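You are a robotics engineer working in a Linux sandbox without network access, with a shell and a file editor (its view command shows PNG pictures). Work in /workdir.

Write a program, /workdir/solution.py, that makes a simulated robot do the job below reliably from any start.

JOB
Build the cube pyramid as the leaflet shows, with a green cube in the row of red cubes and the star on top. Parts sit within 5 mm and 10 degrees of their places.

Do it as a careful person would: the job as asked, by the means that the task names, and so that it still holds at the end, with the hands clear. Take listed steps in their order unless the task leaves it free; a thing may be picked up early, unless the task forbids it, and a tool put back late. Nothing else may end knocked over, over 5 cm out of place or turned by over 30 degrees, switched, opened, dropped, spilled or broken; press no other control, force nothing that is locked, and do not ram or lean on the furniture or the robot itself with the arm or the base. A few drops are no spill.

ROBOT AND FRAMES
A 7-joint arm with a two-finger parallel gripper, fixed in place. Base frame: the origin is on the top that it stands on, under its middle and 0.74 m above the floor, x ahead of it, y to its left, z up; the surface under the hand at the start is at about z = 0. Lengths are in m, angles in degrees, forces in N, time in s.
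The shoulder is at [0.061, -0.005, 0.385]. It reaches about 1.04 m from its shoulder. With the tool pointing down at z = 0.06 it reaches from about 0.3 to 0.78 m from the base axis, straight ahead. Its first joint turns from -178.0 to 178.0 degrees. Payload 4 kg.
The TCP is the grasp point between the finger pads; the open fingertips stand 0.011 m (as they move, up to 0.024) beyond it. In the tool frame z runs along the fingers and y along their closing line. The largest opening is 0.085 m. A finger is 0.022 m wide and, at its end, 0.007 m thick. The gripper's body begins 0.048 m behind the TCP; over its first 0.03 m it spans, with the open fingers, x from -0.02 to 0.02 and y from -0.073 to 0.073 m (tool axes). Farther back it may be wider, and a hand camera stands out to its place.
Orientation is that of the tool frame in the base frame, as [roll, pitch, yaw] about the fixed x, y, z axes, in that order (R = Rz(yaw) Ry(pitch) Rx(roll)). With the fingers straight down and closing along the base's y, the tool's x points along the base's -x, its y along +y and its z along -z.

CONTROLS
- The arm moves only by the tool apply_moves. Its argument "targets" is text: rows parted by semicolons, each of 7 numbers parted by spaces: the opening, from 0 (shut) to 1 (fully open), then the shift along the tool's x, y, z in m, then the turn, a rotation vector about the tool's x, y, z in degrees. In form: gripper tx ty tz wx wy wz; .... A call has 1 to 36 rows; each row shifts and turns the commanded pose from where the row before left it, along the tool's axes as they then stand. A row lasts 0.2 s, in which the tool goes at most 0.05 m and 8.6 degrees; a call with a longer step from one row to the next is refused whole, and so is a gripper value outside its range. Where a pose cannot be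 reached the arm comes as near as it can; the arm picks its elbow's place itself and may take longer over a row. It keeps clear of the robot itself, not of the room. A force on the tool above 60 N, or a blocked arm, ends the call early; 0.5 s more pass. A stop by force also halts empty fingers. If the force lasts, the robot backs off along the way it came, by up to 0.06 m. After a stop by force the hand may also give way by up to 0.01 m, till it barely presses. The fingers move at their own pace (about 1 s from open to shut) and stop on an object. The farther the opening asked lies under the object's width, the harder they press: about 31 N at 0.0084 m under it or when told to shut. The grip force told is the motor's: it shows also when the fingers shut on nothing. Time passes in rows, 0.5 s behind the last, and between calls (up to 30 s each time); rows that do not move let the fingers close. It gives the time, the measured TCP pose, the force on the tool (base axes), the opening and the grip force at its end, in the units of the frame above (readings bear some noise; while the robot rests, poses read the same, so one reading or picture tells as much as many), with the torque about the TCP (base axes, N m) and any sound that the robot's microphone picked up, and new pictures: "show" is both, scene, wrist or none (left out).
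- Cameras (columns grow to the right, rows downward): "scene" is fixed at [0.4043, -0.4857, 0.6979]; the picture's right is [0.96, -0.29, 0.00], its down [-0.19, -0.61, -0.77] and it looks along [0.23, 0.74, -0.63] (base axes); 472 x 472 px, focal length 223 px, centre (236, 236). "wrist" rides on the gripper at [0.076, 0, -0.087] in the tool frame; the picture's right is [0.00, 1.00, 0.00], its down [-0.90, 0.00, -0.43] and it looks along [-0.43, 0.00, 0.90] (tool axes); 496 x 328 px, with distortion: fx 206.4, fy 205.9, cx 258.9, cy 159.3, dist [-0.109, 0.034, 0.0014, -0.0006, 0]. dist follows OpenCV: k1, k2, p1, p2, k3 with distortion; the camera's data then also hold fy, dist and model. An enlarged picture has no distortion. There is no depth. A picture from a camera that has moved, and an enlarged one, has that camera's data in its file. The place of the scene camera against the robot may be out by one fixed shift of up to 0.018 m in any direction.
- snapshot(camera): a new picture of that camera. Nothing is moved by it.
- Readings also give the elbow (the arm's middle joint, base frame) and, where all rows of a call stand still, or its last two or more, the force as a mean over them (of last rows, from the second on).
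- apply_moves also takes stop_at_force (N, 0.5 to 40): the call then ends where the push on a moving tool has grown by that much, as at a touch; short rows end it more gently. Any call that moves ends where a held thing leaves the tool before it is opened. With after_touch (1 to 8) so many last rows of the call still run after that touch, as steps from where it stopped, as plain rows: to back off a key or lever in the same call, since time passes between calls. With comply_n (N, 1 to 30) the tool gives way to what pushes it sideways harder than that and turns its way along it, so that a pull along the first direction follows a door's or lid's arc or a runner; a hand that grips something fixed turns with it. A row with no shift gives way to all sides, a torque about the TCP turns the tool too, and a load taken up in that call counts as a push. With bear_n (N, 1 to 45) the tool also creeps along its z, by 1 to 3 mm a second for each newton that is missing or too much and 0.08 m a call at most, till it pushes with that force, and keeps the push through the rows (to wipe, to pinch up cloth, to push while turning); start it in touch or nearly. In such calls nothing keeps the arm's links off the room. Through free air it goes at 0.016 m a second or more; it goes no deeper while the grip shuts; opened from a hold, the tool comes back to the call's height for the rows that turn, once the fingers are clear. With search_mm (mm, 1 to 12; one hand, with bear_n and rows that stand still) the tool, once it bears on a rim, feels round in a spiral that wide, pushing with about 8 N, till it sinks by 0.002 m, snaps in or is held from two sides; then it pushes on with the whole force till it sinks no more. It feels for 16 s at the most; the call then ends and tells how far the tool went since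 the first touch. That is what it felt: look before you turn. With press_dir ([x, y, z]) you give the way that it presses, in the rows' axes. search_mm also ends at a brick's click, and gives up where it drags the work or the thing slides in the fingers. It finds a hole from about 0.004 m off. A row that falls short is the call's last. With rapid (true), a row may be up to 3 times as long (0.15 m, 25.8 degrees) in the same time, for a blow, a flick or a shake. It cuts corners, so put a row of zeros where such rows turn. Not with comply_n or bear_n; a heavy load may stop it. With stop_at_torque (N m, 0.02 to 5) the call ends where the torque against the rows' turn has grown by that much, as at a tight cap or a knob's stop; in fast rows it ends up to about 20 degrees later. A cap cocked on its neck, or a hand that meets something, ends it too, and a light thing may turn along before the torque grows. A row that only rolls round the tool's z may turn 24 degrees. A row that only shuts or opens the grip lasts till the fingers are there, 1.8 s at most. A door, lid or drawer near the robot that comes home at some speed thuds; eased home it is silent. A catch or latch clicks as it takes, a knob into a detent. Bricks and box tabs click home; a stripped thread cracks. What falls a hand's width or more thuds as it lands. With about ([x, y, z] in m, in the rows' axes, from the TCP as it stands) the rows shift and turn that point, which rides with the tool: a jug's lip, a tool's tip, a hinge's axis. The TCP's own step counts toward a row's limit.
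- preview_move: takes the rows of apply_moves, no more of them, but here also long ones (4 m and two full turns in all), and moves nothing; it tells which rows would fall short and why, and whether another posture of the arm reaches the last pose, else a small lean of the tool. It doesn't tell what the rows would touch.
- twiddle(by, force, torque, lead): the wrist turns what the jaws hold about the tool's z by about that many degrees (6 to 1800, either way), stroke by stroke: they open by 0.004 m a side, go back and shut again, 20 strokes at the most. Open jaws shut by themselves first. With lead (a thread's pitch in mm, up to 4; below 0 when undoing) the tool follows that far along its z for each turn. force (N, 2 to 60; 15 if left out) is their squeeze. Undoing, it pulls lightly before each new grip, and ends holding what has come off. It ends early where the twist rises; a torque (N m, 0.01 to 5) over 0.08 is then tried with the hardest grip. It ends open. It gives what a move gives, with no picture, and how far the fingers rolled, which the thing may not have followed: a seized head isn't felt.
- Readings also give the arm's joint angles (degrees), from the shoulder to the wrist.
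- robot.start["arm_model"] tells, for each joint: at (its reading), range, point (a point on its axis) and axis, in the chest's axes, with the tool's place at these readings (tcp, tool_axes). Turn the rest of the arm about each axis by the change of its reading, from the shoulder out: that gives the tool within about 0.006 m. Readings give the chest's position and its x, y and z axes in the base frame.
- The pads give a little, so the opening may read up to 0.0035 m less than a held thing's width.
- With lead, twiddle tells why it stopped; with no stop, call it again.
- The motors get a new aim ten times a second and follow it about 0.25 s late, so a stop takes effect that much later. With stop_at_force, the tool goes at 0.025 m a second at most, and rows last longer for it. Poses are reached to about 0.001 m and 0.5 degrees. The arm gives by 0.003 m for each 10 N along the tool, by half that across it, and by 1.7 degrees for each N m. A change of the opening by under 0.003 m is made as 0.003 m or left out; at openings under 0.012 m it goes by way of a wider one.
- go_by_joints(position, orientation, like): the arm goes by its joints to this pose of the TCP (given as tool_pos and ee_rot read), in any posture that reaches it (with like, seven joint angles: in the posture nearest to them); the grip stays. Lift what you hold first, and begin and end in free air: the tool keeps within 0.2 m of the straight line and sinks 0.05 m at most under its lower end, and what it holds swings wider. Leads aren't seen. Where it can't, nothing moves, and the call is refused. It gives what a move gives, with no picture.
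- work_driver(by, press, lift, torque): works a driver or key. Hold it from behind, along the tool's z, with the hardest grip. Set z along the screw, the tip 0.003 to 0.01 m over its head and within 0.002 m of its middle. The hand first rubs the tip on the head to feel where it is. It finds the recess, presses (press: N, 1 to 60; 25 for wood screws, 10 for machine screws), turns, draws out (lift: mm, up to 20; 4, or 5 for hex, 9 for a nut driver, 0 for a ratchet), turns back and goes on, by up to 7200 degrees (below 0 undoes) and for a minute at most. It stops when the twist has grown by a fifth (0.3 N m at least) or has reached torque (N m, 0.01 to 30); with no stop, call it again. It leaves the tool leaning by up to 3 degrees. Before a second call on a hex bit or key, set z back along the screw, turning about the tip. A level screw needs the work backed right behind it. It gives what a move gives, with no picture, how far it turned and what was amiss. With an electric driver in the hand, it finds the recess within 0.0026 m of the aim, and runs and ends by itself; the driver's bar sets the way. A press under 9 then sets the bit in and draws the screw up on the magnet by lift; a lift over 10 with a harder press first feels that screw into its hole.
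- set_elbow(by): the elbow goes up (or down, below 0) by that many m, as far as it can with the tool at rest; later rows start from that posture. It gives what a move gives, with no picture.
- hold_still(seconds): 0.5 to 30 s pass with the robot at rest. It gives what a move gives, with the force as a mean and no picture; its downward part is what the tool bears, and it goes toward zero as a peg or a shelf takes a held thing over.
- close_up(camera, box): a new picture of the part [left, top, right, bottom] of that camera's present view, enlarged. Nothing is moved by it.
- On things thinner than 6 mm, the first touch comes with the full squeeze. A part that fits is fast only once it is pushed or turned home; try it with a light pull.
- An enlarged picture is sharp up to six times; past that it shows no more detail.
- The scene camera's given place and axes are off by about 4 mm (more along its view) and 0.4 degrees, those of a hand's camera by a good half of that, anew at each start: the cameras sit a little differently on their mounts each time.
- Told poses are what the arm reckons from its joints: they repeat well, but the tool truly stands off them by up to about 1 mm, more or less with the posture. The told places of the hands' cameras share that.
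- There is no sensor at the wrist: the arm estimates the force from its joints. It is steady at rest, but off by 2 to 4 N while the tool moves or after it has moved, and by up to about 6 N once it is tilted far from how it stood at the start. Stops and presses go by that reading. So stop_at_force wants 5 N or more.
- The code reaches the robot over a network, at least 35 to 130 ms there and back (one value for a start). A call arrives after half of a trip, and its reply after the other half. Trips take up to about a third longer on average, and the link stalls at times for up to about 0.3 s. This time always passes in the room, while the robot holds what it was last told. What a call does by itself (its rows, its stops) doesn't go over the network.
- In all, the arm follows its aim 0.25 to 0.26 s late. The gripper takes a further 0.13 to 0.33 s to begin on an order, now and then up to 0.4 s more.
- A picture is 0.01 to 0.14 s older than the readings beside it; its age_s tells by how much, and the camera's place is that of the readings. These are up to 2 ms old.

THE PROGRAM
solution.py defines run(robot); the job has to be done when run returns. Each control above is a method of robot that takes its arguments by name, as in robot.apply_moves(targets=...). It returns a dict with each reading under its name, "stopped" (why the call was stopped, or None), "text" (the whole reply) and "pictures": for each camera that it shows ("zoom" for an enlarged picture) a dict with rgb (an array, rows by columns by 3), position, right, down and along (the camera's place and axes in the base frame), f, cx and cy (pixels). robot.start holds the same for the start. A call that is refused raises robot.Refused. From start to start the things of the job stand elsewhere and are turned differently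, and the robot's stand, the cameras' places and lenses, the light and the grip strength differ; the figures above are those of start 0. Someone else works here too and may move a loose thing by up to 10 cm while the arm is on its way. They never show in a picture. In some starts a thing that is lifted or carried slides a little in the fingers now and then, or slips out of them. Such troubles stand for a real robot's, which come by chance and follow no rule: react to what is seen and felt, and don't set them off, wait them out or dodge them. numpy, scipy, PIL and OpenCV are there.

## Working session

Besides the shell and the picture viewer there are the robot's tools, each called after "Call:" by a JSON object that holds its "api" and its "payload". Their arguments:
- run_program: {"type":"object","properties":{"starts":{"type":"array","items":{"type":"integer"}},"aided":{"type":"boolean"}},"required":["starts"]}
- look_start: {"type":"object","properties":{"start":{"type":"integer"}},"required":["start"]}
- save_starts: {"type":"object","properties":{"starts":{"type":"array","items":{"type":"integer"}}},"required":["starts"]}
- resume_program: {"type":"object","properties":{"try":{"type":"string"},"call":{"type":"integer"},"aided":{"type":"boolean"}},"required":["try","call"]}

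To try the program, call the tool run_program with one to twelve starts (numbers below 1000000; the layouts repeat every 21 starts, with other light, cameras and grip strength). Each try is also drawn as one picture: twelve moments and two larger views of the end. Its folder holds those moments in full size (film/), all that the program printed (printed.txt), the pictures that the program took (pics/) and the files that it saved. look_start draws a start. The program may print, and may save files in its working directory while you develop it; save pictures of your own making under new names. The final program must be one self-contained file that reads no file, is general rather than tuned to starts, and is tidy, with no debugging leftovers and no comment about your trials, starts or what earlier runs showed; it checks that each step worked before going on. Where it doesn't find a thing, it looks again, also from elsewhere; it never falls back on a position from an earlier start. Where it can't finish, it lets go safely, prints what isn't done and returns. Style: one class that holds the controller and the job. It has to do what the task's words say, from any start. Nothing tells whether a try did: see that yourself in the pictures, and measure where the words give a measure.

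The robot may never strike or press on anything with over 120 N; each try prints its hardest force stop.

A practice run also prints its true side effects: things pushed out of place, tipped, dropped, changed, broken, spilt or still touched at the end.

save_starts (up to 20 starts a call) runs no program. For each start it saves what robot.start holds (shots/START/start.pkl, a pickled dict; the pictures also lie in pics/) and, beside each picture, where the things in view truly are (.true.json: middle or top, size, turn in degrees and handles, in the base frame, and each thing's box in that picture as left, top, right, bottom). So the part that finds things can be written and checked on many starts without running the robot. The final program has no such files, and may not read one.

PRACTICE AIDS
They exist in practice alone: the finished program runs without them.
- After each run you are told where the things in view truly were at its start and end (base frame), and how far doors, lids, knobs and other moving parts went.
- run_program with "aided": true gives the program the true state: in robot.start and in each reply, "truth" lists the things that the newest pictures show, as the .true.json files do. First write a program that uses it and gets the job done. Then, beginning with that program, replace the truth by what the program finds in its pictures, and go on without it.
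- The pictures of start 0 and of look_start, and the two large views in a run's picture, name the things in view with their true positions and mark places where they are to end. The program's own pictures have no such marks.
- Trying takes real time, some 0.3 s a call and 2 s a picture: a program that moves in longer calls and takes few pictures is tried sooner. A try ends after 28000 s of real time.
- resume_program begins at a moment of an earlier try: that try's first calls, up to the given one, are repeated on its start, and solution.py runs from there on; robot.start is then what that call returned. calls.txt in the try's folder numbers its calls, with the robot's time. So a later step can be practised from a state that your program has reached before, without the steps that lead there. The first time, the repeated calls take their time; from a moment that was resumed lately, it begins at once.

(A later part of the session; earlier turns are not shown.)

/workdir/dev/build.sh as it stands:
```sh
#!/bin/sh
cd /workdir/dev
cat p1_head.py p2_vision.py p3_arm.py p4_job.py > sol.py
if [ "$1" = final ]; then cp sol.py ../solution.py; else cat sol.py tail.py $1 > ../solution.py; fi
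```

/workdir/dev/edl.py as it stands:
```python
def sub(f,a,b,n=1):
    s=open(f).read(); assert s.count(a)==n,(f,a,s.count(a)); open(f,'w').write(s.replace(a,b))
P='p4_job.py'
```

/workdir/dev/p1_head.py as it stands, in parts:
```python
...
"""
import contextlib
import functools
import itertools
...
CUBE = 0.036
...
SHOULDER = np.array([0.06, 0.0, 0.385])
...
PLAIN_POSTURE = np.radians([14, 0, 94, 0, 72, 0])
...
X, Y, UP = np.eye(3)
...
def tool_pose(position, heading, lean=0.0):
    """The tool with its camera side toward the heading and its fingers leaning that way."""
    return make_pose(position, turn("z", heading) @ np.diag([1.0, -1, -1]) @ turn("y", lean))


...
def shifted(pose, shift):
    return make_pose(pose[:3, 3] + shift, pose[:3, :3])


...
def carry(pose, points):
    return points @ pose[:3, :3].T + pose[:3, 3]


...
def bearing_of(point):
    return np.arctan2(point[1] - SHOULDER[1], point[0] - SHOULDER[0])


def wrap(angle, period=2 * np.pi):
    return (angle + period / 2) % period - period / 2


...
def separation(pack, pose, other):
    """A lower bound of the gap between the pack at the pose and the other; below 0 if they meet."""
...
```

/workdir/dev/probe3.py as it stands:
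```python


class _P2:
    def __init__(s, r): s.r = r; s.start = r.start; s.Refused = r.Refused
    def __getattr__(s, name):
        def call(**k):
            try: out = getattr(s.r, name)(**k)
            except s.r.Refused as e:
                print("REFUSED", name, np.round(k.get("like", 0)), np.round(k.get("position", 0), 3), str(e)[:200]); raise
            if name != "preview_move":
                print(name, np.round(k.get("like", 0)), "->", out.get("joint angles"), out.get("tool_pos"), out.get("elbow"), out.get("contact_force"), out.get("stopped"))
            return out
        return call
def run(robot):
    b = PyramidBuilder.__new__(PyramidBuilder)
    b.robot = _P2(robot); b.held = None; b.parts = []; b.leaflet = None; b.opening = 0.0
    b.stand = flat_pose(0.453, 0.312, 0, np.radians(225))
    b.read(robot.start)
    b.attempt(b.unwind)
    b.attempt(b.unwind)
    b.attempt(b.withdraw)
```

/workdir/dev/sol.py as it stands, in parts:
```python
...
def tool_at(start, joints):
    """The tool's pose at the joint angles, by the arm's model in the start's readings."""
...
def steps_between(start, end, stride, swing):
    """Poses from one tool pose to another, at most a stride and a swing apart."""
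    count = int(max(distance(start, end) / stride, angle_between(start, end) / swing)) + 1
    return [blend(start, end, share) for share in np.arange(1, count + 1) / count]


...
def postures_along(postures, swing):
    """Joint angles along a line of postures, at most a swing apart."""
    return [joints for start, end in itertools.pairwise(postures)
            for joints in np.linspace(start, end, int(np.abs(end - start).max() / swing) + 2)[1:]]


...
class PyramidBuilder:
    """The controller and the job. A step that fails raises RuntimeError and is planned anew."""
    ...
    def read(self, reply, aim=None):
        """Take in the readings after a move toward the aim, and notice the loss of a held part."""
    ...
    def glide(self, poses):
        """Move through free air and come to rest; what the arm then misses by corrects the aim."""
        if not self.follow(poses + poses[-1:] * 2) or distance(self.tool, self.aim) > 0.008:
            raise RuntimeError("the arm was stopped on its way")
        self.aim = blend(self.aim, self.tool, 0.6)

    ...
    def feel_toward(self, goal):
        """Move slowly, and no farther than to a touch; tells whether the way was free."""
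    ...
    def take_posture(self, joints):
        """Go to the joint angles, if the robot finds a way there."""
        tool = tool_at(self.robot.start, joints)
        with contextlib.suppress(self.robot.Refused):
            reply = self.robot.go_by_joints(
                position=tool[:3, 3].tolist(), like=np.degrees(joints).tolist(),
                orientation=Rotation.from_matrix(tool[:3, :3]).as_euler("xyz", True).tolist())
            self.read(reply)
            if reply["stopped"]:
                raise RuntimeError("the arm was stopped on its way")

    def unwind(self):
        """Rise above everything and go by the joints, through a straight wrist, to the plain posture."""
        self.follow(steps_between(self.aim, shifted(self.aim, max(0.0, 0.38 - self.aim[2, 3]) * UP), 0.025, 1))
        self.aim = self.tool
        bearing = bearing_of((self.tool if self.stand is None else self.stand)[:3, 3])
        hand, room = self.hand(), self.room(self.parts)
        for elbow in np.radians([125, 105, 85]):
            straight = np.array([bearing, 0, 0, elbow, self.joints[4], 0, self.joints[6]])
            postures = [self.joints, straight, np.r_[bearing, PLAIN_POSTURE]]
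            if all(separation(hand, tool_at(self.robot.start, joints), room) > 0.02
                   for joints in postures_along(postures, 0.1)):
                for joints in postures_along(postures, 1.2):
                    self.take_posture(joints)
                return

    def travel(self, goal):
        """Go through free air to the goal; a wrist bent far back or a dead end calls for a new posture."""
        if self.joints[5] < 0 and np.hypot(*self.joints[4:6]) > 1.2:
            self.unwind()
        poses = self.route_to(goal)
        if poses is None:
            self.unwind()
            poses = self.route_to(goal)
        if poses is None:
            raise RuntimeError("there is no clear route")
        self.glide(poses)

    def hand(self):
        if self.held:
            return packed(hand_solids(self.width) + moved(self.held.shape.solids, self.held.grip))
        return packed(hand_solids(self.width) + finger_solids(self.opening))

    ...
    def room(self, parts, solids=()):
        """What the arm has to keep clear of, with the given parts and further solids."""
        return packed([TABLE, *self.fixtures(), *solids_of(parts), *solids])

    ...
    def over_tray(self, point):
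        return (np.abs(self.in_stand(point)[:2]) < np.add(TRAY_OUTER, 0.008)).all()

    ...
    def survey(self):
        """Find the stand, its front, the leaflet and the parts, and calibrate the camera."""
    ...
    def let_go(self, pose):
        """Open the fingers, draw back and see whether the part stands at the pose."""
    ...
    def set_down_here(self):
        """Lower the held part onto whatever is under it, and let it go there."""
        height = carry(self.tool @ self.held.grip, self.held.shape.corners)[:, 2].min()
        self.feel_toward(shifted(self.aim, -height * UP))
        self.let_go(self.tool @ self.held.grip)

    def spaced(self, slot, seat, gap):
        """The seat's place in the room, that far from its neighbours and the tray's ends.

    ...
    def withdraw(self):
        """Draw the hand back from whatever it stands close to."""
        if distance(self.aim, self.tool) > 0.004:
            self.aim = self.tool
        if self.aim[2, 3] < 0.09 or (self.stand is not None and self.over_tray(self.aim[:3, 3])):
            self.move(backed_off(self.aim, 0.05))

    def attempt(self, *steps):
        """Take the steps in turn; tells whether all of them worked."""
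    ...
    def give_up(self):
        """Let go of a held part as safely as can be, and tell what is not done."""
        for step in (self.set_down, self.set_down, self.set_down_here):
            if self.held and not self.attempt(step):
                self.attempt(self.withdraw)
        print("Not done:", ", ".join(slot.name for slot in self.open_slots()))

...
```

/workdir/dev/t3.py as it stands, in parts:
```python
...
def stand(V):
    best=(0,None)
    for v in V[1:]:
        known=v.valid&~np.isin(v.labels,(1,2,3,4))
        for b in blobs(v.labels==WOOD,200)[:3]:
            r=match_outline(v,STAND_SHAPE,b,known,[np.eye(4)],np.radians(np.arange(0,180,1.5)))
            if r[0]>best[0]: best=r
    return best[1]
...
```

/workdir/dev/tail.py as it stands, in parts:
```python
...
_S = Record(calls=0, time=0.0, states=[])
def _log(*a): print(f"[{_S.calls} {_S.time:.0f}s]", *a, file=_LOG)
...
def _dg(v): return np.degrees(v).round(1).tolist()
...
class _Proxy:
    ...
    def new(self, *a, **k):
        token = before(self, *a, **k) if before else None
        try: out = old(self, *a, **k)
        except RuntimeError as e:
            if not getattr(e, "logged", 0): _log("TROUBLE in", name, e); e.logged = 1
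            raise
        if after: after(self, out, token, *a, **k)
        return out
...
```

```bash
cd /workdir/dev && cat sol.py probe3.py > ../solution.py
```

```text
(no output)
```

Call:
{"api": "resume_program", "payload": {"try": "032_start118", "call": 44}}

```text
start 118: the program ran to its end; ended at 92 s after 12 calls; force stops 0; side effects: ct red is still touched; picture: runs/035_start118/film.png
truly, at the start (base frame, m): cube middle [0.656, 0.571, 0.018], turned 28.0 degrees; cube middle [0.701, 0.346, 0.018], turned -41.0 degrees; cube middle [0.212, 0.03, 0.018], turned -174.0 degrees; cube middle [0.544, 0.197, 0.018], turned 77.0 degrees; cube middle [0.32, 0.44, 0.018], turned -31.0 degrees; cube middle [0.374, 0.512, 0.018], turned 123.0 degrees; cube middle [0.131, 0.28, 0.018], turned -80.0 degrees; cube middle [0.614, 0.326, 0.018], turned -51.0 degrees; cube middle [0.341, 0.166, 0.018], turned -14.0 degrees; cube middle [0.379, -0.099, 0.018], turned 15.0 degrees; cube middle [0.518, 0.294, 0.018], turned -127.0 degrees; cube middle [0.505, 0.505, 0.018], turned 175.0 degrees; cube middle [0.313, 0.238, 0.018], turned -166.0 degrees; cube middle [0.833, 0.589, 0.018], turned -26.0 degrees; cube middle [0.633, 0.413, 0.018], turned 72.0 degrees; star topper middle [0.374, 0.36, 0.032], turned 168.0 degrees
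truly, at the end (base frame, m): cube middle [0.656, 0.571, 0.018], turned 28.0 degrees; cube middle [0.701, 0.346, 0.018], turned -41.0 degrees; cube middle [0.212, 0.03, 0.018], turned -174.0 degrees; cube middle [0.449, 0.31, 0.49], turned 114.0 degrees; cube middle [0.32, 0.44, 0.018], turned -31.0 degrees; cube middle [0.374, 0.512, 0.018], turned 123.0 degrees; cube middle [0.131, 0.28, 0.018], turned -80.0 degrees; cube middle [0.614, 0.326, 0.018], turned -51.0 degrees; cube middle [0.341, 0.166, 0.018], turned -14.0 degrees; cube middle [0.379, -0.099, 0.018], turned 15.0 degrees; cube middle [0.518, 0.294, 0.018], turned -127.0 degrees; cube middle [0.505, 0.505, 0.018], turned 175.0 degrees; cube middle [0.313, 0.238, 0.018], turned -166.0 degrees; cube middle [0.401, 0.438, 0.018], turned -39.0 degrees; cube middle [0.633, 0.413, 0.018], turned 72.0 degrees; star topper middle [0.374, 0.36, 0.032], turned 168.0 degrees
apply_moves 0 -> [-7.6, 43.5, -63.9, 69.2, -141.9, -88.4, 118.0] [0.5427, 0.196, 0.3806] [0.3419, -0.047, 0.6942] [0.8, -2.5, -3.0] None
go_by_joints [  15.   22.  -32.   97. -142.  -44.  118.] -> [13.5, 22.5, -34.9, 96.8, -140.3, -45.4, 116.8] [0.5301, 0.2919, 0.373] [0.214, 0.03, 0.7749] [-0.6, -2.2, -3.1] None
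go_by_joints [  38.    0.    0.  125. -142.    0.  118.] -> [27.4, 0.3, -11.1, 124.6, -145.8, -0.3, 122.0] [0.46, 0.3181, 0.4478] [0.063, -0.004, 0.8059] [-0.9, -2.7, -1.2] None
REFUSED go_by_joints [ 38.   5.   0. 115. -95.  24.  79.] [0.42  0.447 0.521] it found no way there; nothing moved
REFUSED go_by_joints [ 38.   9.   0. 104. -47.  48.  39.] [0.333 0.434 0.448] it found no way there; nothing moved
REFUSED go_by_joints [38. 14.  0. 94.  0. 72.  0.] [0.373 0.25  0.386] it found no way there; nothing moved
apply_moves 0 -> [27.4, 0.3, -11.1, 124.6, -145.8, -0.3, 122.0] [0.46, 0.3181, 0.4476] [0.0641, -0.004, 0.8061] [-0.7, -2.8, -1.4] None
go_by_joints [  38.    0.    0.  125. -146.    0.  122.] -> [27.4, 0.3, -11.1, 124.6, -145.8, -0.3, 122.0] [0.46, 0.3181, 0.4476] [0.0641, -0.004, 0.8061] [-0.9, -2.5, -1.3] None
REFUSED go_by_joints [ 38.   5.   0. 115. -97.  24.  81.] [0.422 0.448 0.526] it found no way there; nothing moved
REFUSED go_by_joints [ 38.   9.   0. 104. -49.  48.  41.] [0.332 0.438 0.452] it found no way there; nothing moved
REFUSED go_by_joints [38. 14.  0. 94.  0. 72.  0.] [0.373 0.25  0.386] it found no way there; nothing moved
apply_moves 0 -> [59.6, -8.7, 17.9, 121.7, -159.1, -12.4, 136.1] [0.4393, 0.3018, 0.498] [0.034, -0.056, 0.8011] [-2.4, 0.3, -2.8] None
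```

```bash
cd /workdir && cat > solution.py <<'E'
def run(robot):
    print(robot.start["text"])
E
python3 - <<'E'
from PIL import Image
import glob
fs=sorted(glob.glob('/workdir/runs/032_start118/film/*.png'))
print(fs)
ims=[Image.open(f) for f in (fs[0],fs[6],fs[7],fs[8])]
w,h=ims[0].size
m=Image.new('RGB',(2*w,2*h))
for i,im in enumerate(ims): m.paste(im,((i%2)*w,(i//2)*h))
m.save('/workdir/dev/a.png'); print(m.size)
E
```

```text
['/workdir/runs/032_start118/film/00_0s.png', '/workdir/runs/032_start118/film/01_9s.png', '/workdir/runs/032_start118/film/02_29s.png', '/workdir/runs/032_start118/film/03_44s.png', '/workdir/runs/032_start118/film/04_62s.png', '/workdir/runs/032_start118/film/05_74s.png', '/workdir/runs/032_start118/film/06_93s.png', '/workdir/runs/032_start118/film/07_109s.png', '/workdir/runs/032_start118/film/08_130s.png', '/workdir/runs/032_start118/film/09_147s.png', '/workdir/runs/032_start118/film/10_173s.png', '/workdir/runs/032_start118/film/11_187s.png']
(1280, 800)
```

Call:
{"api": "resume_program", "payload": {"try": "032_start118", "call": 52}}

```text
start 118: the program ran to its end; ended at 94 s after 0 calls; force stops 0; side effects: ct red is still touched; picture: runs/036_start118/film.png
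truly, at the start (base frame, m): cube middle [0.656, 0.571, 0.018], turned 28.0 degrees; cube middle [0.701, 0.346, 0.018], turned -41.0 degrees; cube middle [0.212, 0.03, 0.018], turned -174.0 degrees; cube middle [0.544, 0.197, 0.018], turned 77.0 degrees; cube middle [0.32, 0.44, 0.018], turned -31.0 degrees; cube middle [0.374, 0.512, 0.018], turned 123.0 degrees; cube middle [0.131, 0.28, 0.018], turned -80.0 degrees; cube middle [0.614, 0.326, 0.018], turned -51.0 degrees; cube middle [0.341, 0.166, 0.018], turned -14.0 degrees; cube middle [0.379, -0.099, 0.018], turned 15.0 degrees; cube middle [0.518, 0.294, 0.018], turned -127.0 degrees; cube middle [0.505, 0.505, 0.018], turned 175.0 degrees; cube middle [0.313, 0.238, 0.018], turned -166.0 degrees; cube middle [0.833, 0.589, 0.018], turned -26.0 degrees; cube middle [0.633, 0.413, 0.018], turned 72.0 degrees; star topper middle [0.374, 0.36, 0.032], turned 168.0 degrees
truly, at the end (base frame, m): cube middle [0.656, 0.571, 0.018], turned 28.0 degrees; cube middle [0.701, 0.346, 0.018], turned -41.0 degrees; cube middle [0.212, 0.03, 0.018], turned -174.0 degrees; cube middle [0.477, 0.32, 0.445], turned 114.0 degrees; cube middle [0.32, 0.44, 0.018], turned -31.0 degrees; cube middle [0.374, 0.512, 0.018], turned 123.0 degrees; cube middle [0.131, 0.28, 0.018], turned -80.0 degrees; cube middle [0.614, 0.326, 0.018], turned -51.0 degrees; cube middle [0.341, 0.166, 0.018], turned -14.0 degrees; cube middle [0.379, -0.099, 0.018], turned 15.0 degrees; cube middle [0.518, 0.294, 0.018], turned -127.0 degrees; cube middle [0.505, 0.505, 0.018], turned 175.0 degrees; cube middle [0.313, 0.238, 0.018], turned -166.0 degrees; cube middle [0.401, 0.438, 0.018], turned -39.0 degrees; cube middle [0.633, 0.413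, 0.018], turned 72.0 degrees; star topper middle [0.374, 0.36, 0.032], turned 168.0 degrees
time: 94.2
tool_pos: [0.4555, 0.3216, 0.4422]
ee_rot: [-151.5, -48.5, 3.1]
contact_force: [-9.7, 8.0, -11.1]
ft_torque: [0.11, -1.15, -1.19]
gripper_width: 0.036
gripper_force: 26.8
joint angles: [50.7, 0.0, 11.8, 125.7, -142.8, 0.1, 119.9]
elbow: [0.065, -0.0019, 0.806]
chest position: [-0.0, 0.0001, 0.3847]
chest axes: [[1.0, 0.0001, 0.0], [-0.0001, 1.0, -0.0005], [0.0, 0.0005, 1.0]]
```

View /workdir/dev/a.png

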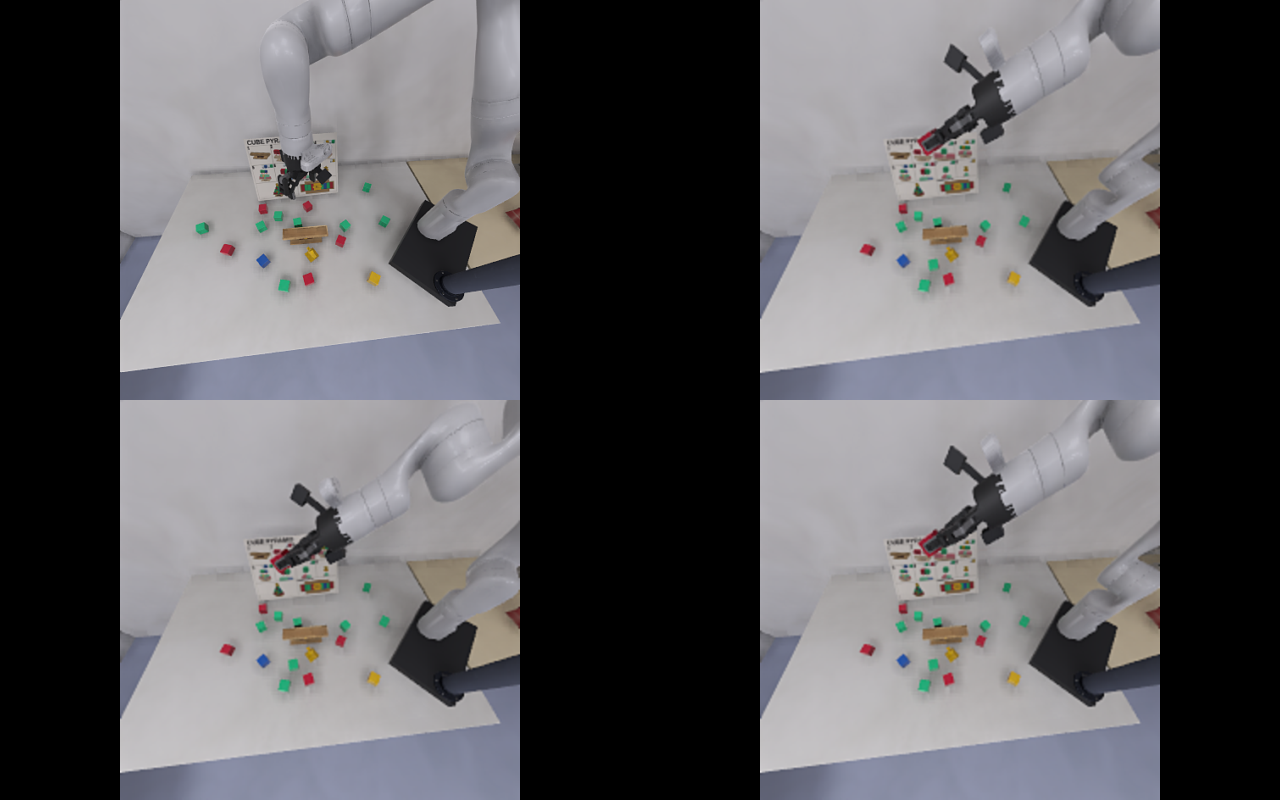

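```bash
cd /workdir/dev && grep -hE "TEST|RESULT" ../runs/029_start13/log.txt | cut -c1-120 | head -14; cat ../runs/032_start118/pics/000_scene.json | tr -d ' \n' | cut -c1-200; echo; cat > probe4.py <<'E'


def run(robot):
    def hop(q):
        q = np.radians(q); tool = tool_at(robot.start, q)
        try:
            out = robot.go_by_joints(position=tool[:3, 3].tolist(), like=np.degrees(q).tolist(), orientation=Rotation.from_matrix(tool[:3, :3]).as_euler("xyz", True).tolist())
            print(np.degrees(q).round().astype(int).tolist(), "->", np.round(out["joint angles"]).astype(int).tolist(), "e", out["elbow"], "f", out["contact_force"], out["stopped"])
            return True
        except robot.Refused as e:
            print(np.degrees(q).round().astype(int).tolist(), "REFUSED", str(e)[:60])
    print(robot.start["joint angles"])
    for q in ([38, 14, 0, 94, 0, 72, 0], [38, 5, 0, 115, -95, 24, 79], [38, 5, 0, 115, -120, 12, 100], [38, 5, 0, 115, -146, 24, 122],
              [38, 20, 0, 105, -146, 0, 122], [38, 20, 0, 105, -95, 24, 79], [38, 20, 0, 105, -47, 48, 39], [38, 14, 0, 94, 0, 72, 0],
              [38, 20, 0, 105, 0, 30, 0], [38, 20, 0, 105, 0, 0, 0], [38, 10, 0, 115, 0, 0, 0], [38, 0, 0, 125, 0, 0, 0],
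              [38, 0, 0, 125, 0, 30, 0], [50, 0, 12, 125, 0, 30, 0], [38, 14, 0, 94, 0, 72, 0]):
        hop(q)
E
cat sol.py probe4.py > ../solution.py
```

```text
[21 32s] TEST [71.5, 59.7, 45.3, 30.8, 163.3, -107.7, 53.5]
[36 81s] RESULT True [37.5, 38.4, -1.0, 92.3, 0.6, 49.1, -0.5] 21
[36 81s] TEST [72.6, 33.3, 16.2, 80.1, -150.6, -74.1, 80.3]
[50 116s] RESULT True [37.8, 38.6, -0.8, 92.1, 0.7, 49.4, -0.4] 19
[50 116s] TEST [50.9, 7.1, 12.7, 105.0, 156.5, -49.5, 41.3]
[62 149s] RESULT True [37.6, 38.5, -0.8, 92.2, 0.3, 49.2, -0.3] 17
[62 149s] TEST [6.4, 32.9, -95.4, 117.7, -111.2, -75.3, 81.5]
[74 180s] RESULT True [38.5, 38.5, 0.1, 92.1, 0.4, 49.5, -0.4] 16
[74 180s] TEST [-11.0, 16.0, -62.8, 102.8, -166.8, -63.7, -137.2]
[86 215s] RESULT True [38.0, 38.6, -0.5, 92.0, 0.6, 49.4, -0.4] 18
[86 215s] TEST [-7.2, -2.4, -30.2, 115.1, 161.6, -58.4, 77.7]
[98 249s] RESULT True [37.5, 38.7, -1.0, 91.8, 0.8, 49.7, -0.4] 18
[98 249s] TEST [94.1, 6.2, 27.9, 111.8, -159.0, -61.9, -85.6]
[110 283s] RESULT True [38.4, 38.7, 0.2, 91.7, -0.1, 49.8, 0.3] 18
{"position":[0.2271,0.4915,0.6942],"right":[-0.7707,-0.6372,0.0],"down":[-0.5216,0.6309,-0.5744],"along":[0.366,-0.4427,-0.8186],"f":191.0,"cx":236.0,"cy":236.0,"age_s":0.106}
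```

Call:
{"api": "resume_program", "payload": {"try": "032_start118", "call": 47}}

```text
start 118: the program ran to its end; ended at 116 s after 15 calls; force stops 0; side effects: ct red is still touched; picture: runs/037_start118/film.png
truly, at the start (base frame, m): cube middle [0.656, 0.571, 0.018], turned 28.0 degrees; cube middle [0.701, 0.346, 0.018], turned -41.0 degrees; cube middle [0.212, 0.03, 0.018], turned -174.0 degrees; cube middle [0.544, 0.197, 0.018], turned 77.0 degrees; cube middle [0.32, 0.44, 0.018], turned -31.0 degrees; cube middle [0.374, 0.512, 0.018], turned 123.0 degrees; cube middle [0.131, 0.28, 0.018], turned -80.0 degrees; cube middle [0.614, 0.326, 0.018], turned -51.0 degrees; cube middle [0.341, 0.166, 0.018], turned -14.0 degrees; cube middle [0.379, -0.099, 0.018], turned 15.0 degrees; cube middle [0.518, 0.294, 0.018], turned -127.0 degrees; cube middle [0.505, 0.505, 0.018], turned 175.0 degrees; cube middle [0.313, 0.238, 0.018], turned -166.0 degrees; cube middle [0.833, 0.589, 0.018], turned -26.0 degrees; cube middle [0.633, 0.413, 0.018], turned 72.0 degrees; star topper middle [0.374, 0.36, 0.032], turned 168.0 degrees
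truly, at the end (base frame, m): cube middle [0.656, 0.571, 0.018], turned 28.0 degrees; cube middle [0.701, 0.346, 0.018], turned -41.0 degrees; cube middle [0.212, 0.03, 0.018], turned -174.0 degrees; cube middle [0.456, 0.334, 0.399], turned 129.0 degrees; cube middle [0.32, 0.44, 0.018], turned -31.0 degrees; cube middle [0.374, 0.512, 0.018], turned 123.0 degrees; cube middle [0.131, 0.28, 0.018], turned -80.0 degrees; cube middle [0.614, 0.326, 0.018], turned -51.0 degrees; cube middle [0.341, 0.166, 0.018], turned -14.0 degrees; cube middle [0.379, -0.099, 0.018], turned 15.0 degrees; cube middle [0.518, 0.294, 0.018], turned -127.0 degrees; cube middle [0.505, 0.505, 0.018], turned 175.0 degrees; cube middle [0.313, 0.238, 0.018], turned -166.0 degrees; cube middle [0.401, 0.438, 0.018], turned -39.0 degrees; cube middle [0.633, 0.413, 0.018], turned 72.0 degrees; star topper middle [0.374, 0.36, 0.032], turned 168.0 degrees
[28.1, 0.3, -10.5, 124.5, -140.9, -0.5, 116.9]
[38, 14, 0, 94, 0, 72, 0] REFUSED it found no way there; nothing moved
[38, 5, 0, 115, -95, 24, 79] REFUSED it found no way there; nothing moved
[38, 5, 0, 115, -120, 12, 100] -> [37, 5, -1, 115, -119, 11, 100] e [0.0929, 0.018, 0.8042] f [-2.0, -2.2, -2.2] None
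[38, 5, 0, 115, -146, 24, 122] -> [41, 5, 4, 115, -144, 24, 120] e [0.091, 0.02, 0.8039] f [-2.6, 0.9, -2.3] None
[38, 20, 0, 105, -146, 0, 122] -> [37, 20, -1, 105, -138, 0, 114] e [0.178, 0.083, 0.7799] f [-0.4, 0.0, -0.4] None
[38, 20, 0, 105, -95, 24, 79] REFUSED it found no way there; nothing moved
[38, 20, 0, 105, -47, 48, 39] REFUSED it found no way there; nothing moved
[38, 14, 0, 94, 0, 72, 0] REFUSED it found no way there; nothing moved
[38, 20, 0, 105, 0, 30, 0] REFUSED it found no way there; nothing moved
[38, 20, 0, 105, 0, 0, 0] -> [40, 20, 2, 105, -124, 0, 123] e [0.1739, 0.0881, 0.7798] f [-1.9, -1.9, -1.9] None
[38, 10, 0, 115, 0, 0, 0] -> [41, 10, 4, 115, -121, 0, 121] e [0.1181, 0.044, 0.7989] f [-0.9, -2.2, -2.0] None
[38, 0, 0, 125, 0, 0, 0] -> [38, -1, 2, 124, -119, 0, 120] e [0.0559, -0.01, 0.8061] f [5.7, -17.8, 20.4] None
[38, 0, 0, 125, 0, 30, 0] REFUSED it found no way there; nothing moved
[50, 0, 12, 125, 0, 30, 0] REFUSED it found no way there; nothing moved
[38, 14, 0, 94, 0, 72, 0] REFUSED it found no way there; nothing moved
```

```bash
cd /workdir/dev && sed -i 's/^    print(robot.start\["joint angles"\])/    print(robot.start["joint angles"]); robot.apply_moves(targets="0.6 0 0 0 0 0 0")/' probe4.py && cat sol.py probe4.py > ../solution.py
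```

```text
(no output)
```

Call:
{"api": "resume_program", "payload": {"try": "032_start118", "call": 47}}

```text
start 118: the program ran to its end; ended at 132 s after 16 calls; force stops 0; side effects: none; picture: runs/038_start118/film.png
truly, at the start (base frame, m): cube middle [0.656, 0.571, 0.018], turned 28.0 degrees; cube middle [0.701, 0.346, 0.018], turned -41.0 degrees; cube middle [0.212, 0.03, 0.018], turned -174.0 degrees; cube middle [0.544, 0.197, 0.018], turned 77.0 degrees; cube middle [0.32, 0.44, 0.018], turned -31.0 degrees; cube middle [0.374, 0.512, 0.018], turned 123.0 degrees; cube middle [0.131, 0.28, 0.018], turned -80.0 degrees; cube middle [0.614, 0.326, 0.018], turned -51.0 degrees; cube middle [0.341, 0.166, 0.018], turned -14.0 degrees; cube middle [0.379, -0.099, 0.018], turned 15.0 degrees; cube middle [0.518, 0.294, 0.018], turned -127.0 degrees; cube middle [0.505, 0.505, 0.018], turned 175.0 degrees; cube middle [0.313, 0.238, 0.018], turned -166.0 degrees; cube middle [0.833, 0.589, 0.018], turned -26.0 degrees; cube middle [0.633, 0.413, 0.018], turned 72.0 degrees; star topper middle [0.374, 0.36, 0.032], turned 168.0 degrees
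truly, at the end (base frame, m): cube middle [0.656, 0.571, 0.018], turned 28.0 degrees; cube middle [0.701, 0.346, 0.018], turned -41.0 degrees; cube middle [0.212, 0.03, 0.018], turned -174.0 degrees; cube middle [0.344, 0.4, 0.024], turned -84.0 degrees; cube middle [0.313, 0.445, 0.018], turned -35.0 degrees; cube middle [0.374, 0.512, 0.018], turned 123.0 degrees; cube middle [0.131, 0.28, 0.018], turned -80.0 degrees; cube middle [0.614, 0.326, 0.018], turned -51.0 degrees; cube middle [0.341, 0.166, 0.018], turned -14.0 degrees; cube middle [0.379, -0.099, 0.018], turned 15.0 degrees; cube middle [0.518, 0.294, 0.018], turned -127.0 degrees; cube middle [0.505, 0.505, 0.018], turned 175.0 degrees; cube middle [0.313, 0.238, 0.018], turned -166.0 degrees; cube middle [0.379, 0.462, 0.018], turned -78.0 degrees; cube middle [0.633, 0.413, 0.018], turned 72.0 degrees; star topper middle [0.374, 0.359, 0.032], turned 170.0 degrees
[28.1, 0.3, -10.5, 124.5, -140.9, -0.5, 116.9]
[38, 14, 0, 94, 0, 72, 0] -> [39, 14, 2, 94, -1, 72, 0] e [0.141, 0.0599, 0.7931] f [0.7, 0.3, -1.4] None
[38, 5, 0, 115, -95, 24, 79] -> [36, 5, -2, 115, -95, 24, 79] e [0.093, 0.0181, 0.8041] f [-2.7, -0.1, -2.7] None
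[38, 5, 0, 115, -120, 12, 100] -> [38, 5, 1, 115, -121, 13, 101] e [0.0919, 0.0191, 0.8038] f [-2.9, 1.6, -2.1] None
[38, 5, 0, 115, -146, 24, 122] -> [42, 5, 5, 115, -145, 24, 121] e [0.0901, 0.0201, 0.8038] f [-3.1, -0.6, -1.5] None
[38, 20, 0, 105, -146, 0, 122] -> [39, 20, 1, 105, -138, 0, 114] e [0.176, 0.0859, 0.7801] f [-2.2, -2.2, 0.1] None
[38, 20, 0, 105, -95, 24, 79] -> [37, 20, -1, 105, -96, 23, 80] e [0.1769, 0.0829, 0.7799] f [-0.8, -1.7, -0.5] None
[38, 20, 0, 105, -47, 48, 39] -> [37, 20, -2, 105, -47, 47, 39] e [0.178, 0.0808, 0.7811] f [0.5, 0.7, -1.6] None
[38, 14, 0, 94, 0, 72, 0] -> [39, 14, 1, 94, 0, 72, 0] e [0.1431, 0.059, 0.7933] f [0.4, -0.7, 1.3] None
[38, 20, 0, 105, 0, 30, 0] -> [38, 20, 0, 105, 0, 30, 0] e [0.1782, 0.084, 0.78] f [-1.3, -0.9, -0.5] None
[38, 20, 0, 105, 0, 0, 0] -> [39, 20, 1, 105, 0, 0, 0] e [0.1759, 0.0849, 0.78] f [-2.1, -0.5, -2.4] None
[38, 10, 0, 115, 0, 0, 0] -> [39, 10, 1, 115, 0, 0, 0] e [0.119, 0.041, 0.7989] f [0.8, 0.4, -1.5] None
[38, 0, 0, 125, 0, 0, 0] -> [40, 0, 2, 125, 0, 0, 0] e [0.0631, -0.005, 0.8062] f [-0.9, -1.1, -2.5] None
[38, 0, 0, 125, 0, 30, 0] -> [39, 0, 1, 125, 0, 30, 0] e [0.0631, -0.005, 0.8062] f [1.0, 2.2, 0.1] None
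[50, 0, 12, 125, 0, 30, 0] -> [39, 0, 1, 125, 0, 30, 0] e [0.0648, -0.0031, 0.806] f [0.0, 0.4, -0.5] None
[38, 14, 0, 94, 0, 72, 0] -> [39, 14, 2, 94, 0, 72, 0] e [0.1431, 0.0607, 0.7929] f [-0.8, -2.0, -1.9] None
```

```bash
cd /workdir/dev && mkdir -p old/v31 && cp p[1-4]_*.py old/v31/ && python3 - <<'E'
from edl import *
sub(P, '''        """Go to the joint angles, if the robot finds a way there."""
        tool = tool_at(self.robot.start, joints)
        with contextlib.suppress(self.robot.Refused):
            reply = self.robot.go_by_joints(
                position=tool[:3, 3].tolist(), like=np.degrees(joints).tolist(),
                orientation=Rotation.from_matrix(tool[:3, :3]).as_euler("xyz", True).tolist())
            self.read(reply)
            if reply["stopped"]:
                raise RuntimeError("the arm was stopped on its way")
''', '''        """Go to the joint angles; if the robot finds no way, lead the tool as the joints would."""
        line = [tool_at(self.robot.start, step) for step in postures_along([self.joints, joints], 0.1)]
        try:
            reply = self.robot.go_by_joints(
                position=line[-1][:3, 3].tolist(), like=np.degrees(joints).tolist(),
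                orientation=Rotation.from_matrix(line[-1][:3, :3]).as_euler("xyz", True).tolist())
        except self.robot.Refused:
            self.glide([pose for start, end in itertools.pairwise([self.aim, *line])
                        for pose in steps_between(start, end, 0.04, np.radians(8))])
            return
        self.read(reply)
        if reply["stopped"]:
            raise RuntimeError("the arm was stopped on its way")
''')
sub(P, '''        """Rise above everything and go by the joints, through a straight wrist, to the plain posture."""
''', '''        """Rise above everything and go to the plain posture, keeping clear of singular ones."""
''')
sub(P, '''        for elbow in np.radians([125, 105, 85]):
            straight = np.array([bearing, 0, 0, elbow, self.joints[4], 0, self.joints[6]])
            postures = [self.joints, straight, np.r_[bearing, PLAIN_POSTURE]]
''', '''        for elbow in np.radians([110, 94, 125]):
            untwisted = np.array([bearing, PLAIN_POSTURE[0], 0, elbow, 0, np.copysign(0.4, self.joints[5]), 0])
            postures = [self.joints, untwisted, np.r_[bearing, PLAIN_POSTURE]]
''')
sub(P, '''a wrist bent far back or a dead end calls for a new posture."""
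        if self.joints[5] < 0 and np.hypot(*self.joints[4:6]) > 1.2:
''', '''a wrist bent back or a dead end calls for a new posture."""
        if self.joints[5] < 0 and not self.held:
''')
sub(P, '''        self.feel_toward(shifted(self.aim, -height * UP))
        self.let_go(self.tool @ self.held.grip)
''', '''        self.feel_toward(shifted(self.aim, -height * UP))
        if separation(self.hand(), self.tool, self.room(self.parts)) > CUBE:
            raise RuntimeError("the part is too high to let it go")
        self.let_go(self.tool @ self.held.grip)
''')
sub(P, '''        if self.aim[2, 3] < 0.09 or (self.stand is not None and self.over_tray(self.aim[:3, 3])):
''', '''        if self.aim[2, 3] < (0.33 if self.stand is not None and self.over_tray(self.aim[:3, 3]) else 0.09):
''')
sub(P, '''        for step in (self.set_down, self.set_down, self.set_down_here):
''', '''        for step in [self.set_down] * 2 + [self.set_down_here] * 3:
''')
sub('p1_head.py', 'import contextlib\n', '')
E
grep -n contextlib p*.py
cat > probe5.py <<'E'


def run(robot):
    proxy = _Proxy(robot)
    b=PyramidBuilder(proxy); _S.m0=b.mount
    b.survey()
    rng=np.random.default_rng(int(robot.start['tool_pos'][0]*1e4)+5)
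    bear=bearing_of(b.stand[:3,3]); done=0
    def refuse(**k): raise robot.Refused("test")
    while done<10:
        q=np.radians(rng.uniform([-60,-5,-100,25,-170,-112,-170],[60,85,100,140,170,-3,170])); q[0]+=bear
        T=tool_at(robot.start,q); r=np.linalg.norm(T[:2,3]-SHOULDER[:2])
        if not(0.34<T[2,3]<0.42 and T[2,2]<-0.3 and abs(T[2,1])<0.1 and 0.33<r<0.9 and abs(wrap(bearing_of(T[:3,3])-bear))<0.4): continue
        line=[b.joints,np.r_[bear,PLAIN_POSTURE],np.array([bear,.25,0,1.9,0,-.4,0]),q]
        if not all(separation(b.hand(),tool_at(robot.start,j),b.room(b.parts))>0.03 for j in postures_along(line,.1)): continue
        done+=1
        for j in postures_along(line,1.2): b.attempt(lambda: b.take_posture(j))
        _log("AT", "rows" if done%3 else "joints", _dg(b.joints)); t=_S.time
        if done%3: proxy.go_by_joints = refuse
        ok=b.attempt(lambda:b.travel(tool_pose(carry(b.stand,0.2*UP),bear)))
        _log("RESULT",ok,_dg(b.joints),round(_S.time-t))
        proxy.__dict__.pop("go_by_joints", None)
E
./build.sh probe5.py
```

```text
(no output)
```

Call:
{"api": "run_program", "payload": {"starts": [118,19]}}

```text
start 118: the program ran to its end; ended at 392 s after 152 calls; force stops 0; side effects: none; picture: runs/039_start118/film.png
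truly, at the start (base frame, m): cube middle [0.656, 0.571, 0.018], turned 28.0 degrees; cube middle [0.701, 0.346, 0.018], turned -41.0 degrees; cube middle [0.212, 0.03, 0.018], turned -174.0 degrees; cube middle [0.544, 0.197, 0.018], turned 77.0 degrees; cube middle [0.32, 0.44, 0.018], turned -31.0 degrees; cube middle [0.374, 0.512, 0.018], turned 123.0 degrees; cube middle [0.131, 0.28, 0.018], turned -80.0 degrees; cube middle [0.614, 0.326, 0.018], turned -51.0 degrees; cube middle [0.341, 0.166, 0.018], turned -14.0 degrees; cube middle [0.379, -0.099, 0.018], turned 15.0 degrees; cube middle [0.518, 0.294, 0.018], turned -127.0 degrees; cube middle [0.505, 0.505, 0.018], turned 175.0 degrees; cube middle [0.313, 0.238, 0.018], turned -166.0 degrees; cube middle [0.833, 0.589, 0.018], turned -26.0 degrees; cube middle [0.633, 0.413, 0.018], turned 72.0 degrees; star topper middle [0.374, 0.36, 0.032], turned 168.0 degrees
truly, at the end (base frame, m): cube middle [0.656, 0.571, 0.018], turned 28.0 degrees; cube middle [0.701, 0.346, 0.018], turned -41.0 degrees; cube middle [0.212, 0.03, 0.018], turned -174.0 degrees; cube middle [0.544, 0.197, 0.018], turned 77.0 degrees; cube middle [0.32, 0.44, 0.018], turned -31.0 degrees; cube middle [0.374, 0.512, 0.018], turned 123.0 degrees; cube middle [0.131, 0.28, 0.018], turned -80.0 degrees; cube middle [0.614, 0.326, 0.018], turned -51.0 degrees; cube middle [0.341, 0.166, 0.018], turned -14.0 degrees; cube middle [0.379, -0.099, 0.018], turned 15.0 degrees; cube middle [0.518, 0.294, 0.018], turned -127.0 degrees; cube middle [0.505, 0.505, 0.018], turned 175.0 degrees; cube middle [0.313, 0.238, 0.018], turned -166.0 degrees; cube middle [0.833, 0.589, 0.018], turned -26.0 degrees; cube middle [0.633, 0.413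, 0.018], turned 72.0 degrees; star topper middle [0.374, 0.36, 0.032], turned 168.0 degrees

start 19: the program ran to its end; ended at 407 s after 154 calls; force stops 0; side effects: none; picture: runs/039_start19/film.png
truly, at the start (base frame, m): cube middle [0.236, -0.282, 0.018], turned -173.0 degrees; cube middle [0.139, -0.339, 0.018], turned -73.0 degrees; cube middle [0.256, -0.619, 0.018], turned 77.0 degrees; cube middle [0.22, -0.211, 0.018], turned -10.0 degrees; cube middle [0.275, -0.438, 0.018], turned 47.0 degrees; cube middle [0.353, -0.21, 0.018], turned 87.0 degrees; cube middle [0.14, -0.555, 0.018], turned -4.0 degrees; cube middle [0.353, -0.469, 0.018], turned 42.0 degrees; cube middle [0.222, -0.738, 0.018], turned -161.0 degrees; cube middle [0.309, -0.719, 0.018], turned 162.0 degrees; cube middle [0.266, -0.058, 0.018], turned 82.0 degrees; cube middle [0.28, -0.126, 0.018], turned 165.0 degrees; cube middle [0.307, -0.545, 0.018], turned -76.0 degrees; cube middle [0.093, -0.198, 0.018], turned -35.0 degrees; cube middle [0.109, -0.49, 0.018], turned 7.0 degrees; star topper middle [0.316, -0.368, 0.032], turned -180.0 degrees
truly, at the end (base frame, m): cube middle [0.236, -0.282, 0.018], turned -173.0 degrees; cube middle [0.139, -0.339, 0.018], turned -73.0 degrees; cube middle [0.256, -0.619, 0.018], turned 77.0 degrees; cube middle [0.22, -0.211, 0.018], turned -10.0 degrees; cube middle [0.275, -0.438, 0.018], turned 47.0 degrees; cube middle [0.353, -0.21, 0.018], turned 87.0 degrees; cube middle [0.14, -0.555, 0.018], turned -4.0 degrees; cube middle [0.353, -0.469, 0.018], turned 42.0 degrees; cube middle [0.222, -0.738, 0.018], turned -161.0 degrees; cube middle [0.309, -0.719, 0.018], turned 162.0 degrees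; cube middle [0.266, -0.058, 0.018], turned 82.0 degrees; cube middle [0.28, -0.126, 0.018], turned 165.0 degrees; cube middle [0.307, -0.545, 0.018], turned -76.0 degrees; cube middle [0.093, -0.198, 0.018], turned -35.0 degrees; cube middle [0.109, -0.49, 0.018], turned 7.0 degrees; star topper middle [0.316, -0.368, 0.032], turned -180.0 degrees
```

```bash
cd /workdir && for d in runs/039_*; do grep -hE " AT |RESULT|unwound|TROUBLE|STOPPED" $d/log.txt | sed 's/ time:.*//' | cut -c1-100 | paste - - - | sed 's/\[[0-9]* [0-9]*s\]//g; s/\.[0-9]//g'; done; python3 - <<'E'
import re,glob
for f in glob.glob('/workdir/runs/039_*/log.txt'):
    m=max((max(abs(float(x)) for x in l.split(' f [')[1].split(']')[0].split(',')),l[:150]) for l in open(f) if ' move ' in l)
    print(m)
E
```

```text
 AT rows [15, 32, -21, 83, -153, -87, 42]	   unwound [44, 13, 7, 94, -2, 72, 1]	 RESULT True [42, 38, 7, 92, -6, 49, 5] 18
 AT rows [88, 57, 91, 78, 144, -104, -97]	   unwound [11, 17, -37, 92, 11, 73, -11]	 RESULT True [21, 42, -27, 91, 23, 52, -19] 20
 AT joints [-5, 49, -77, 101, -101, -19, 147]	   unwound [37, 13, -1, 94, 0, 71, -0]	 RESULT True [37, 38, -1, 92, 0, 49, -0] 20
 AT rows [19, 40, -56, 75, -151, -56, 7]	   unwound [49, 13, 14, 94, -3, 71, 4]	 RESULT True [45, 38, 12, 92, -9, 49, 8] 18
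 AT rows [29, 52, -15, 70, -83, -50, 68]	   unwound [52, 14, 17, 94, -4, 72, 4]	 RESULT True [48, 38, 15, 92, -12, 50, 10] 15
 AT joints [79, 56, 94, 59, 110, -101, -165]	   unwound [37, 14, -1, 94, 0, 71, -0]	 RESULT True [37, 38, -1, 91, 0, 49, -0] 21
 AT rows [27, 20, -50, 136, -49, -58, 38]	   unwound [56, 14, 23, 94, -5, 72, 6]	 RESULT True [50, 39, 19, 92, -15, 50, 13] 12
 AT rows [-9, 8, -67, 138, -78, -49, -137]	   unwound [50, 13, 15, 94, -3, 71, 3]	 RESULT True [46, 38, 13, 92, -11, 50, 9] 19
 AT joints [83, 60, 84, 99, 66, -57, 77]	   unwound [38, 14, 0, 94, 0, 71, -0]	 RESULT True [38, 38, -0, 92, 0, 49, 0] 16
 AT rows [60, 2, 43, 111, 143, -72, 115]	   unwound [25, 14, -17, 93, 4, 71, -4]	 RESULT True [30, 39, -13, 91, 11, 50, -9] 22
 AT rows [-115, 56, -70, 43, -138, -101, -102]	   unwound [-60, 13, 13, 94, -3, 72, 3]	 RESULT True [-62, 32, 12, 106, -9, 42, 9] 22
 AT rows [-50, 48, 72, 70, 111, -81, 81]	   unwound [-83, 14, -16, 93, 4, 72, -4]	 RESULT True [-80, 32, -13, 105, 10, 42, -9] 19
 AT joints [-108, 21, -34, 108, 143, -19, 67]	   unwound [-69, 14, 1, 93, -0, 72, 0]	 RESULT True [-69, 31, 2, 105, -2, 42, 2] 19
 AT rows [-103, 55, -90, 122, -55, -91, -107]	   unwound [-59, 14, 15, 94, -3, 72, 3]	 RESULT True [-62, 32, 13, 106, -10, 42, 10] 19
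 AT rows [-59, 34, 73, 94, 139, -108, -9]	   unwound [-89, 15, -23, 93, 6, 72, -6]	 RESULT True [-84, 33, -18, 105, 14, 43, -13] 17
 AT joints [-64, 32, 31, 73, 149, -54, 29]	   unwound [-71, 13, 0, 94, -0, 71, 0]	 RESULT True [-69, 31, 2, 106, -1, 42, 0] 19
 AT rows [-40, 37, 17, 74, -147, -30, -61]	   unwound [-80, 14, -11, 93, 3, 72, -3]	 RESULT True [-78, 32, -9, 105, 7, 42, -7] 18
 AT rows [-54, 34, -20, 103, -100, -75, -138]	   unwound [-73, 14, -2, 93, 0, 72, -0]	 RESULT True [-72, 32, -2, 105, 1, 42, -1] 20
 AT joints [-126, 57, -59, 81, -105, -12, 151]	   unwound [-68, 13, 2, 94, -0, 72, 0]	 RESULT True [-69, 31, 1, 105, -1, 42, 1] 20
 AT rows [-38, 49, 44, 78, -123, -7, -97]	   unwound [-82, 15, -15, 93, 4, 72, -4]	 RESULT True [-79, 32, -12, 105, 9, 42, -9] 19
(7.4, '[110 283s]  move 13  [263.6, -691.6, 559.1] [-104.8, 68.4] err [0.3, 0.2, -0.1] j [-43, 23, 30, 99, -39, -19, -37] e 770 w 85.2 f [0.6, -7.4, -2.4]\n')
(5.6, '[85 210s]  move 10  [735.6, 397.8, 554.9] [16.7, 85.6] err [-0.8, -0.9, 0.3] j [27, 33, -19, 89, -44, -40, 42] e 738 w 85.3 f [-5.6, -0.3, -0.3]\n')
```

```bash
cd /workdir/dev && sed -i '/b.attempt(b.withdraw)/d' probe3.py && python3 - <<'E'
s=open('/workdir/dev/probe3.py').read()
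s=s.replace("    b.attempt(b.unwind)\n    b.attempt(b.unwind)\n","    print(b.attempt(b.unwind), b.width)\n")
open('/workdir/dev/probe3.py','w').write(s)
E
cat sol.py probe3.py > ../solution.py
```

```text
(no output)
```

Call:
{"api": "resume_program", "payload": {"try": "032_start118", "call": 44}}

```text
start 118: the program ran to its end; ended at 97 s after 6 calls; force stops 0; side effects: ct red is still touched; picture: runs/040_start118/film.png
truly, at the start (base frame, m): cube middle [0.656, 0.571, 0.018], turned 28.0 degrees; cube middle [0.701, 0.346, 0.018], turned -41.0 degrees; cube middle [0.212, 0.03, 0.018], turned -174.0 degrees; cube middle [0.544, 0.197, 0.018], turned 77.0 degrees; cube middle [0.32, 0.44, 0.018], turned -31.0 degrees; cube middle [0.374, 0.512, 0.018], turned 123.0 degrees; cube middle [0.131, 0.28, 0.018], turned -80.0 degrees; cube middle [0.614, 0.326, 0.018], turned -51.0 degrees; cube middle [0.341, 0.166, 0.018], turned -14.0 degrees; cube middle [0.379, -0.099, 0.018], turned 15.0 degrees; cube middle [0.518, 0.294, 0.018], turned -127.0 degrees; cube middle [0.505, 0.505, 0.018], turned 175.0 degrees; cube middle [0.313, 0.238, 0.018], turned -166.0 degrees; cube middle [0.833, 0.589, 0.018], turned -26.0 degrees; cube middle [0.633, 0.413, 0.018], turned 72.0 degrees; star topper middle [0.374, 0.36, 0.032], turned 168.0 degrees
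truly, at the end (base frame, m): cube middle [0.656, 0.571, 0.018], turned 28.0 degrees; cube middle [0.701, 0.346, 0.018], turned -41.0 degrees; cube middle [0.212, 0.03, 0.018], turned -174.0 degrees; cube middle [0.374, 0.251, 0.372], turned 128.0 degrees; cube middle [0.32, 0.44, 0.018], turned -31.0 degrees; cube middle [0.374, 0.512, 0.018], turned 123.0 degrees; cube middle [0.131, 0.28, 0.018], turned -80.0 degrees; cube middle [0.614, 0.326, 0.018], turned -51.0 degrees; cube middle [0.341, 0.166, 0.018], turned -14.0 degrees; cube middle [0.379, -0.099, 0.018], turned 15.0 degrees; cube middle [0.518, 0.294, 0.018], turned -127.0 degrees; cube middle [0.505, 0.505, 0.018], turned 175.0 degrees; cube middle [0.313, 0.238, 0.018], turned -166.0 degrees; cube middle [0.401, 0.438, 0.018], turned -39.0 degrees; cube middle [0.633, 0.413, 0.018], turned 72.0 degrees; star topper middle [0.374, 0.36, 0.032], turned 168.0 degrees
apply_moves 0 -> [-7.5, 43.4, -63.7, 69.2, -141.9, -88.4, 117.9] [0.5424, 0.1969, 0.3805] [0.3419, -0.046, 0.6942] [0.9, -2.3, -3.1] None
go_by_joints [  8.  34. -42.  83. -95. -67.  79.] -> [8.8, 33.2, -40.8, 82.8, -95.2, -66.0, 78.4] [0.7135, 0.1745, 0.4829] [0.285, 0.028, 0.7389] [-1.8, -1.7, -1.4] None
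go_by_joints [ 23.  24. -21.  96. -47. -45.  39.] -> [24.5, 23.6, -19.2, 96.4, -47.3, -44.1, 38.4] [0.7036, 0.3289, 0.6225] [0.214, 0.064, 0.7709] [-2.7, -4.1, -1.3] None
go_by_joints [ 38.  14.   0. 110.   0. -23.   0.] -> [38.1, 14.0, -0.7, 110.1, -1.4, -23.1, 1.4] [0.5804, 0.4149, 0.5581] [0.1431, 0.058, 0.7931] [-3.7, -0.7, -1.7] None
go_by_joints [ 38.  14.   0. 102.   0.  25.   0.] -> [37.7, 14.0, -0.6, 102.0, -0.5, 24.6, 0.7] [0.5144, 0.3619, 0.4162] [0.144, 0.0581, 0.7931] [-1.6, -0.5, -1.2] None
go_by_joints [38. 14.  0. 94.  0. 72.  0.] -> [37.8, 14.1, -0.9, 93.9, 0.3, 72.1, -0.1] [0.3734, 0.2502, 0.3866] [0.144, 0.0581, 0.7931] [2.6, -0.2, -1.2] None
True 0.036
```

```bash
cd /workdir && dev/build.sh && python3 dev/lint.py | head -3
```

```text
unused method __init__
unused fn run
1661 lines; >120: [] >110: 21
```

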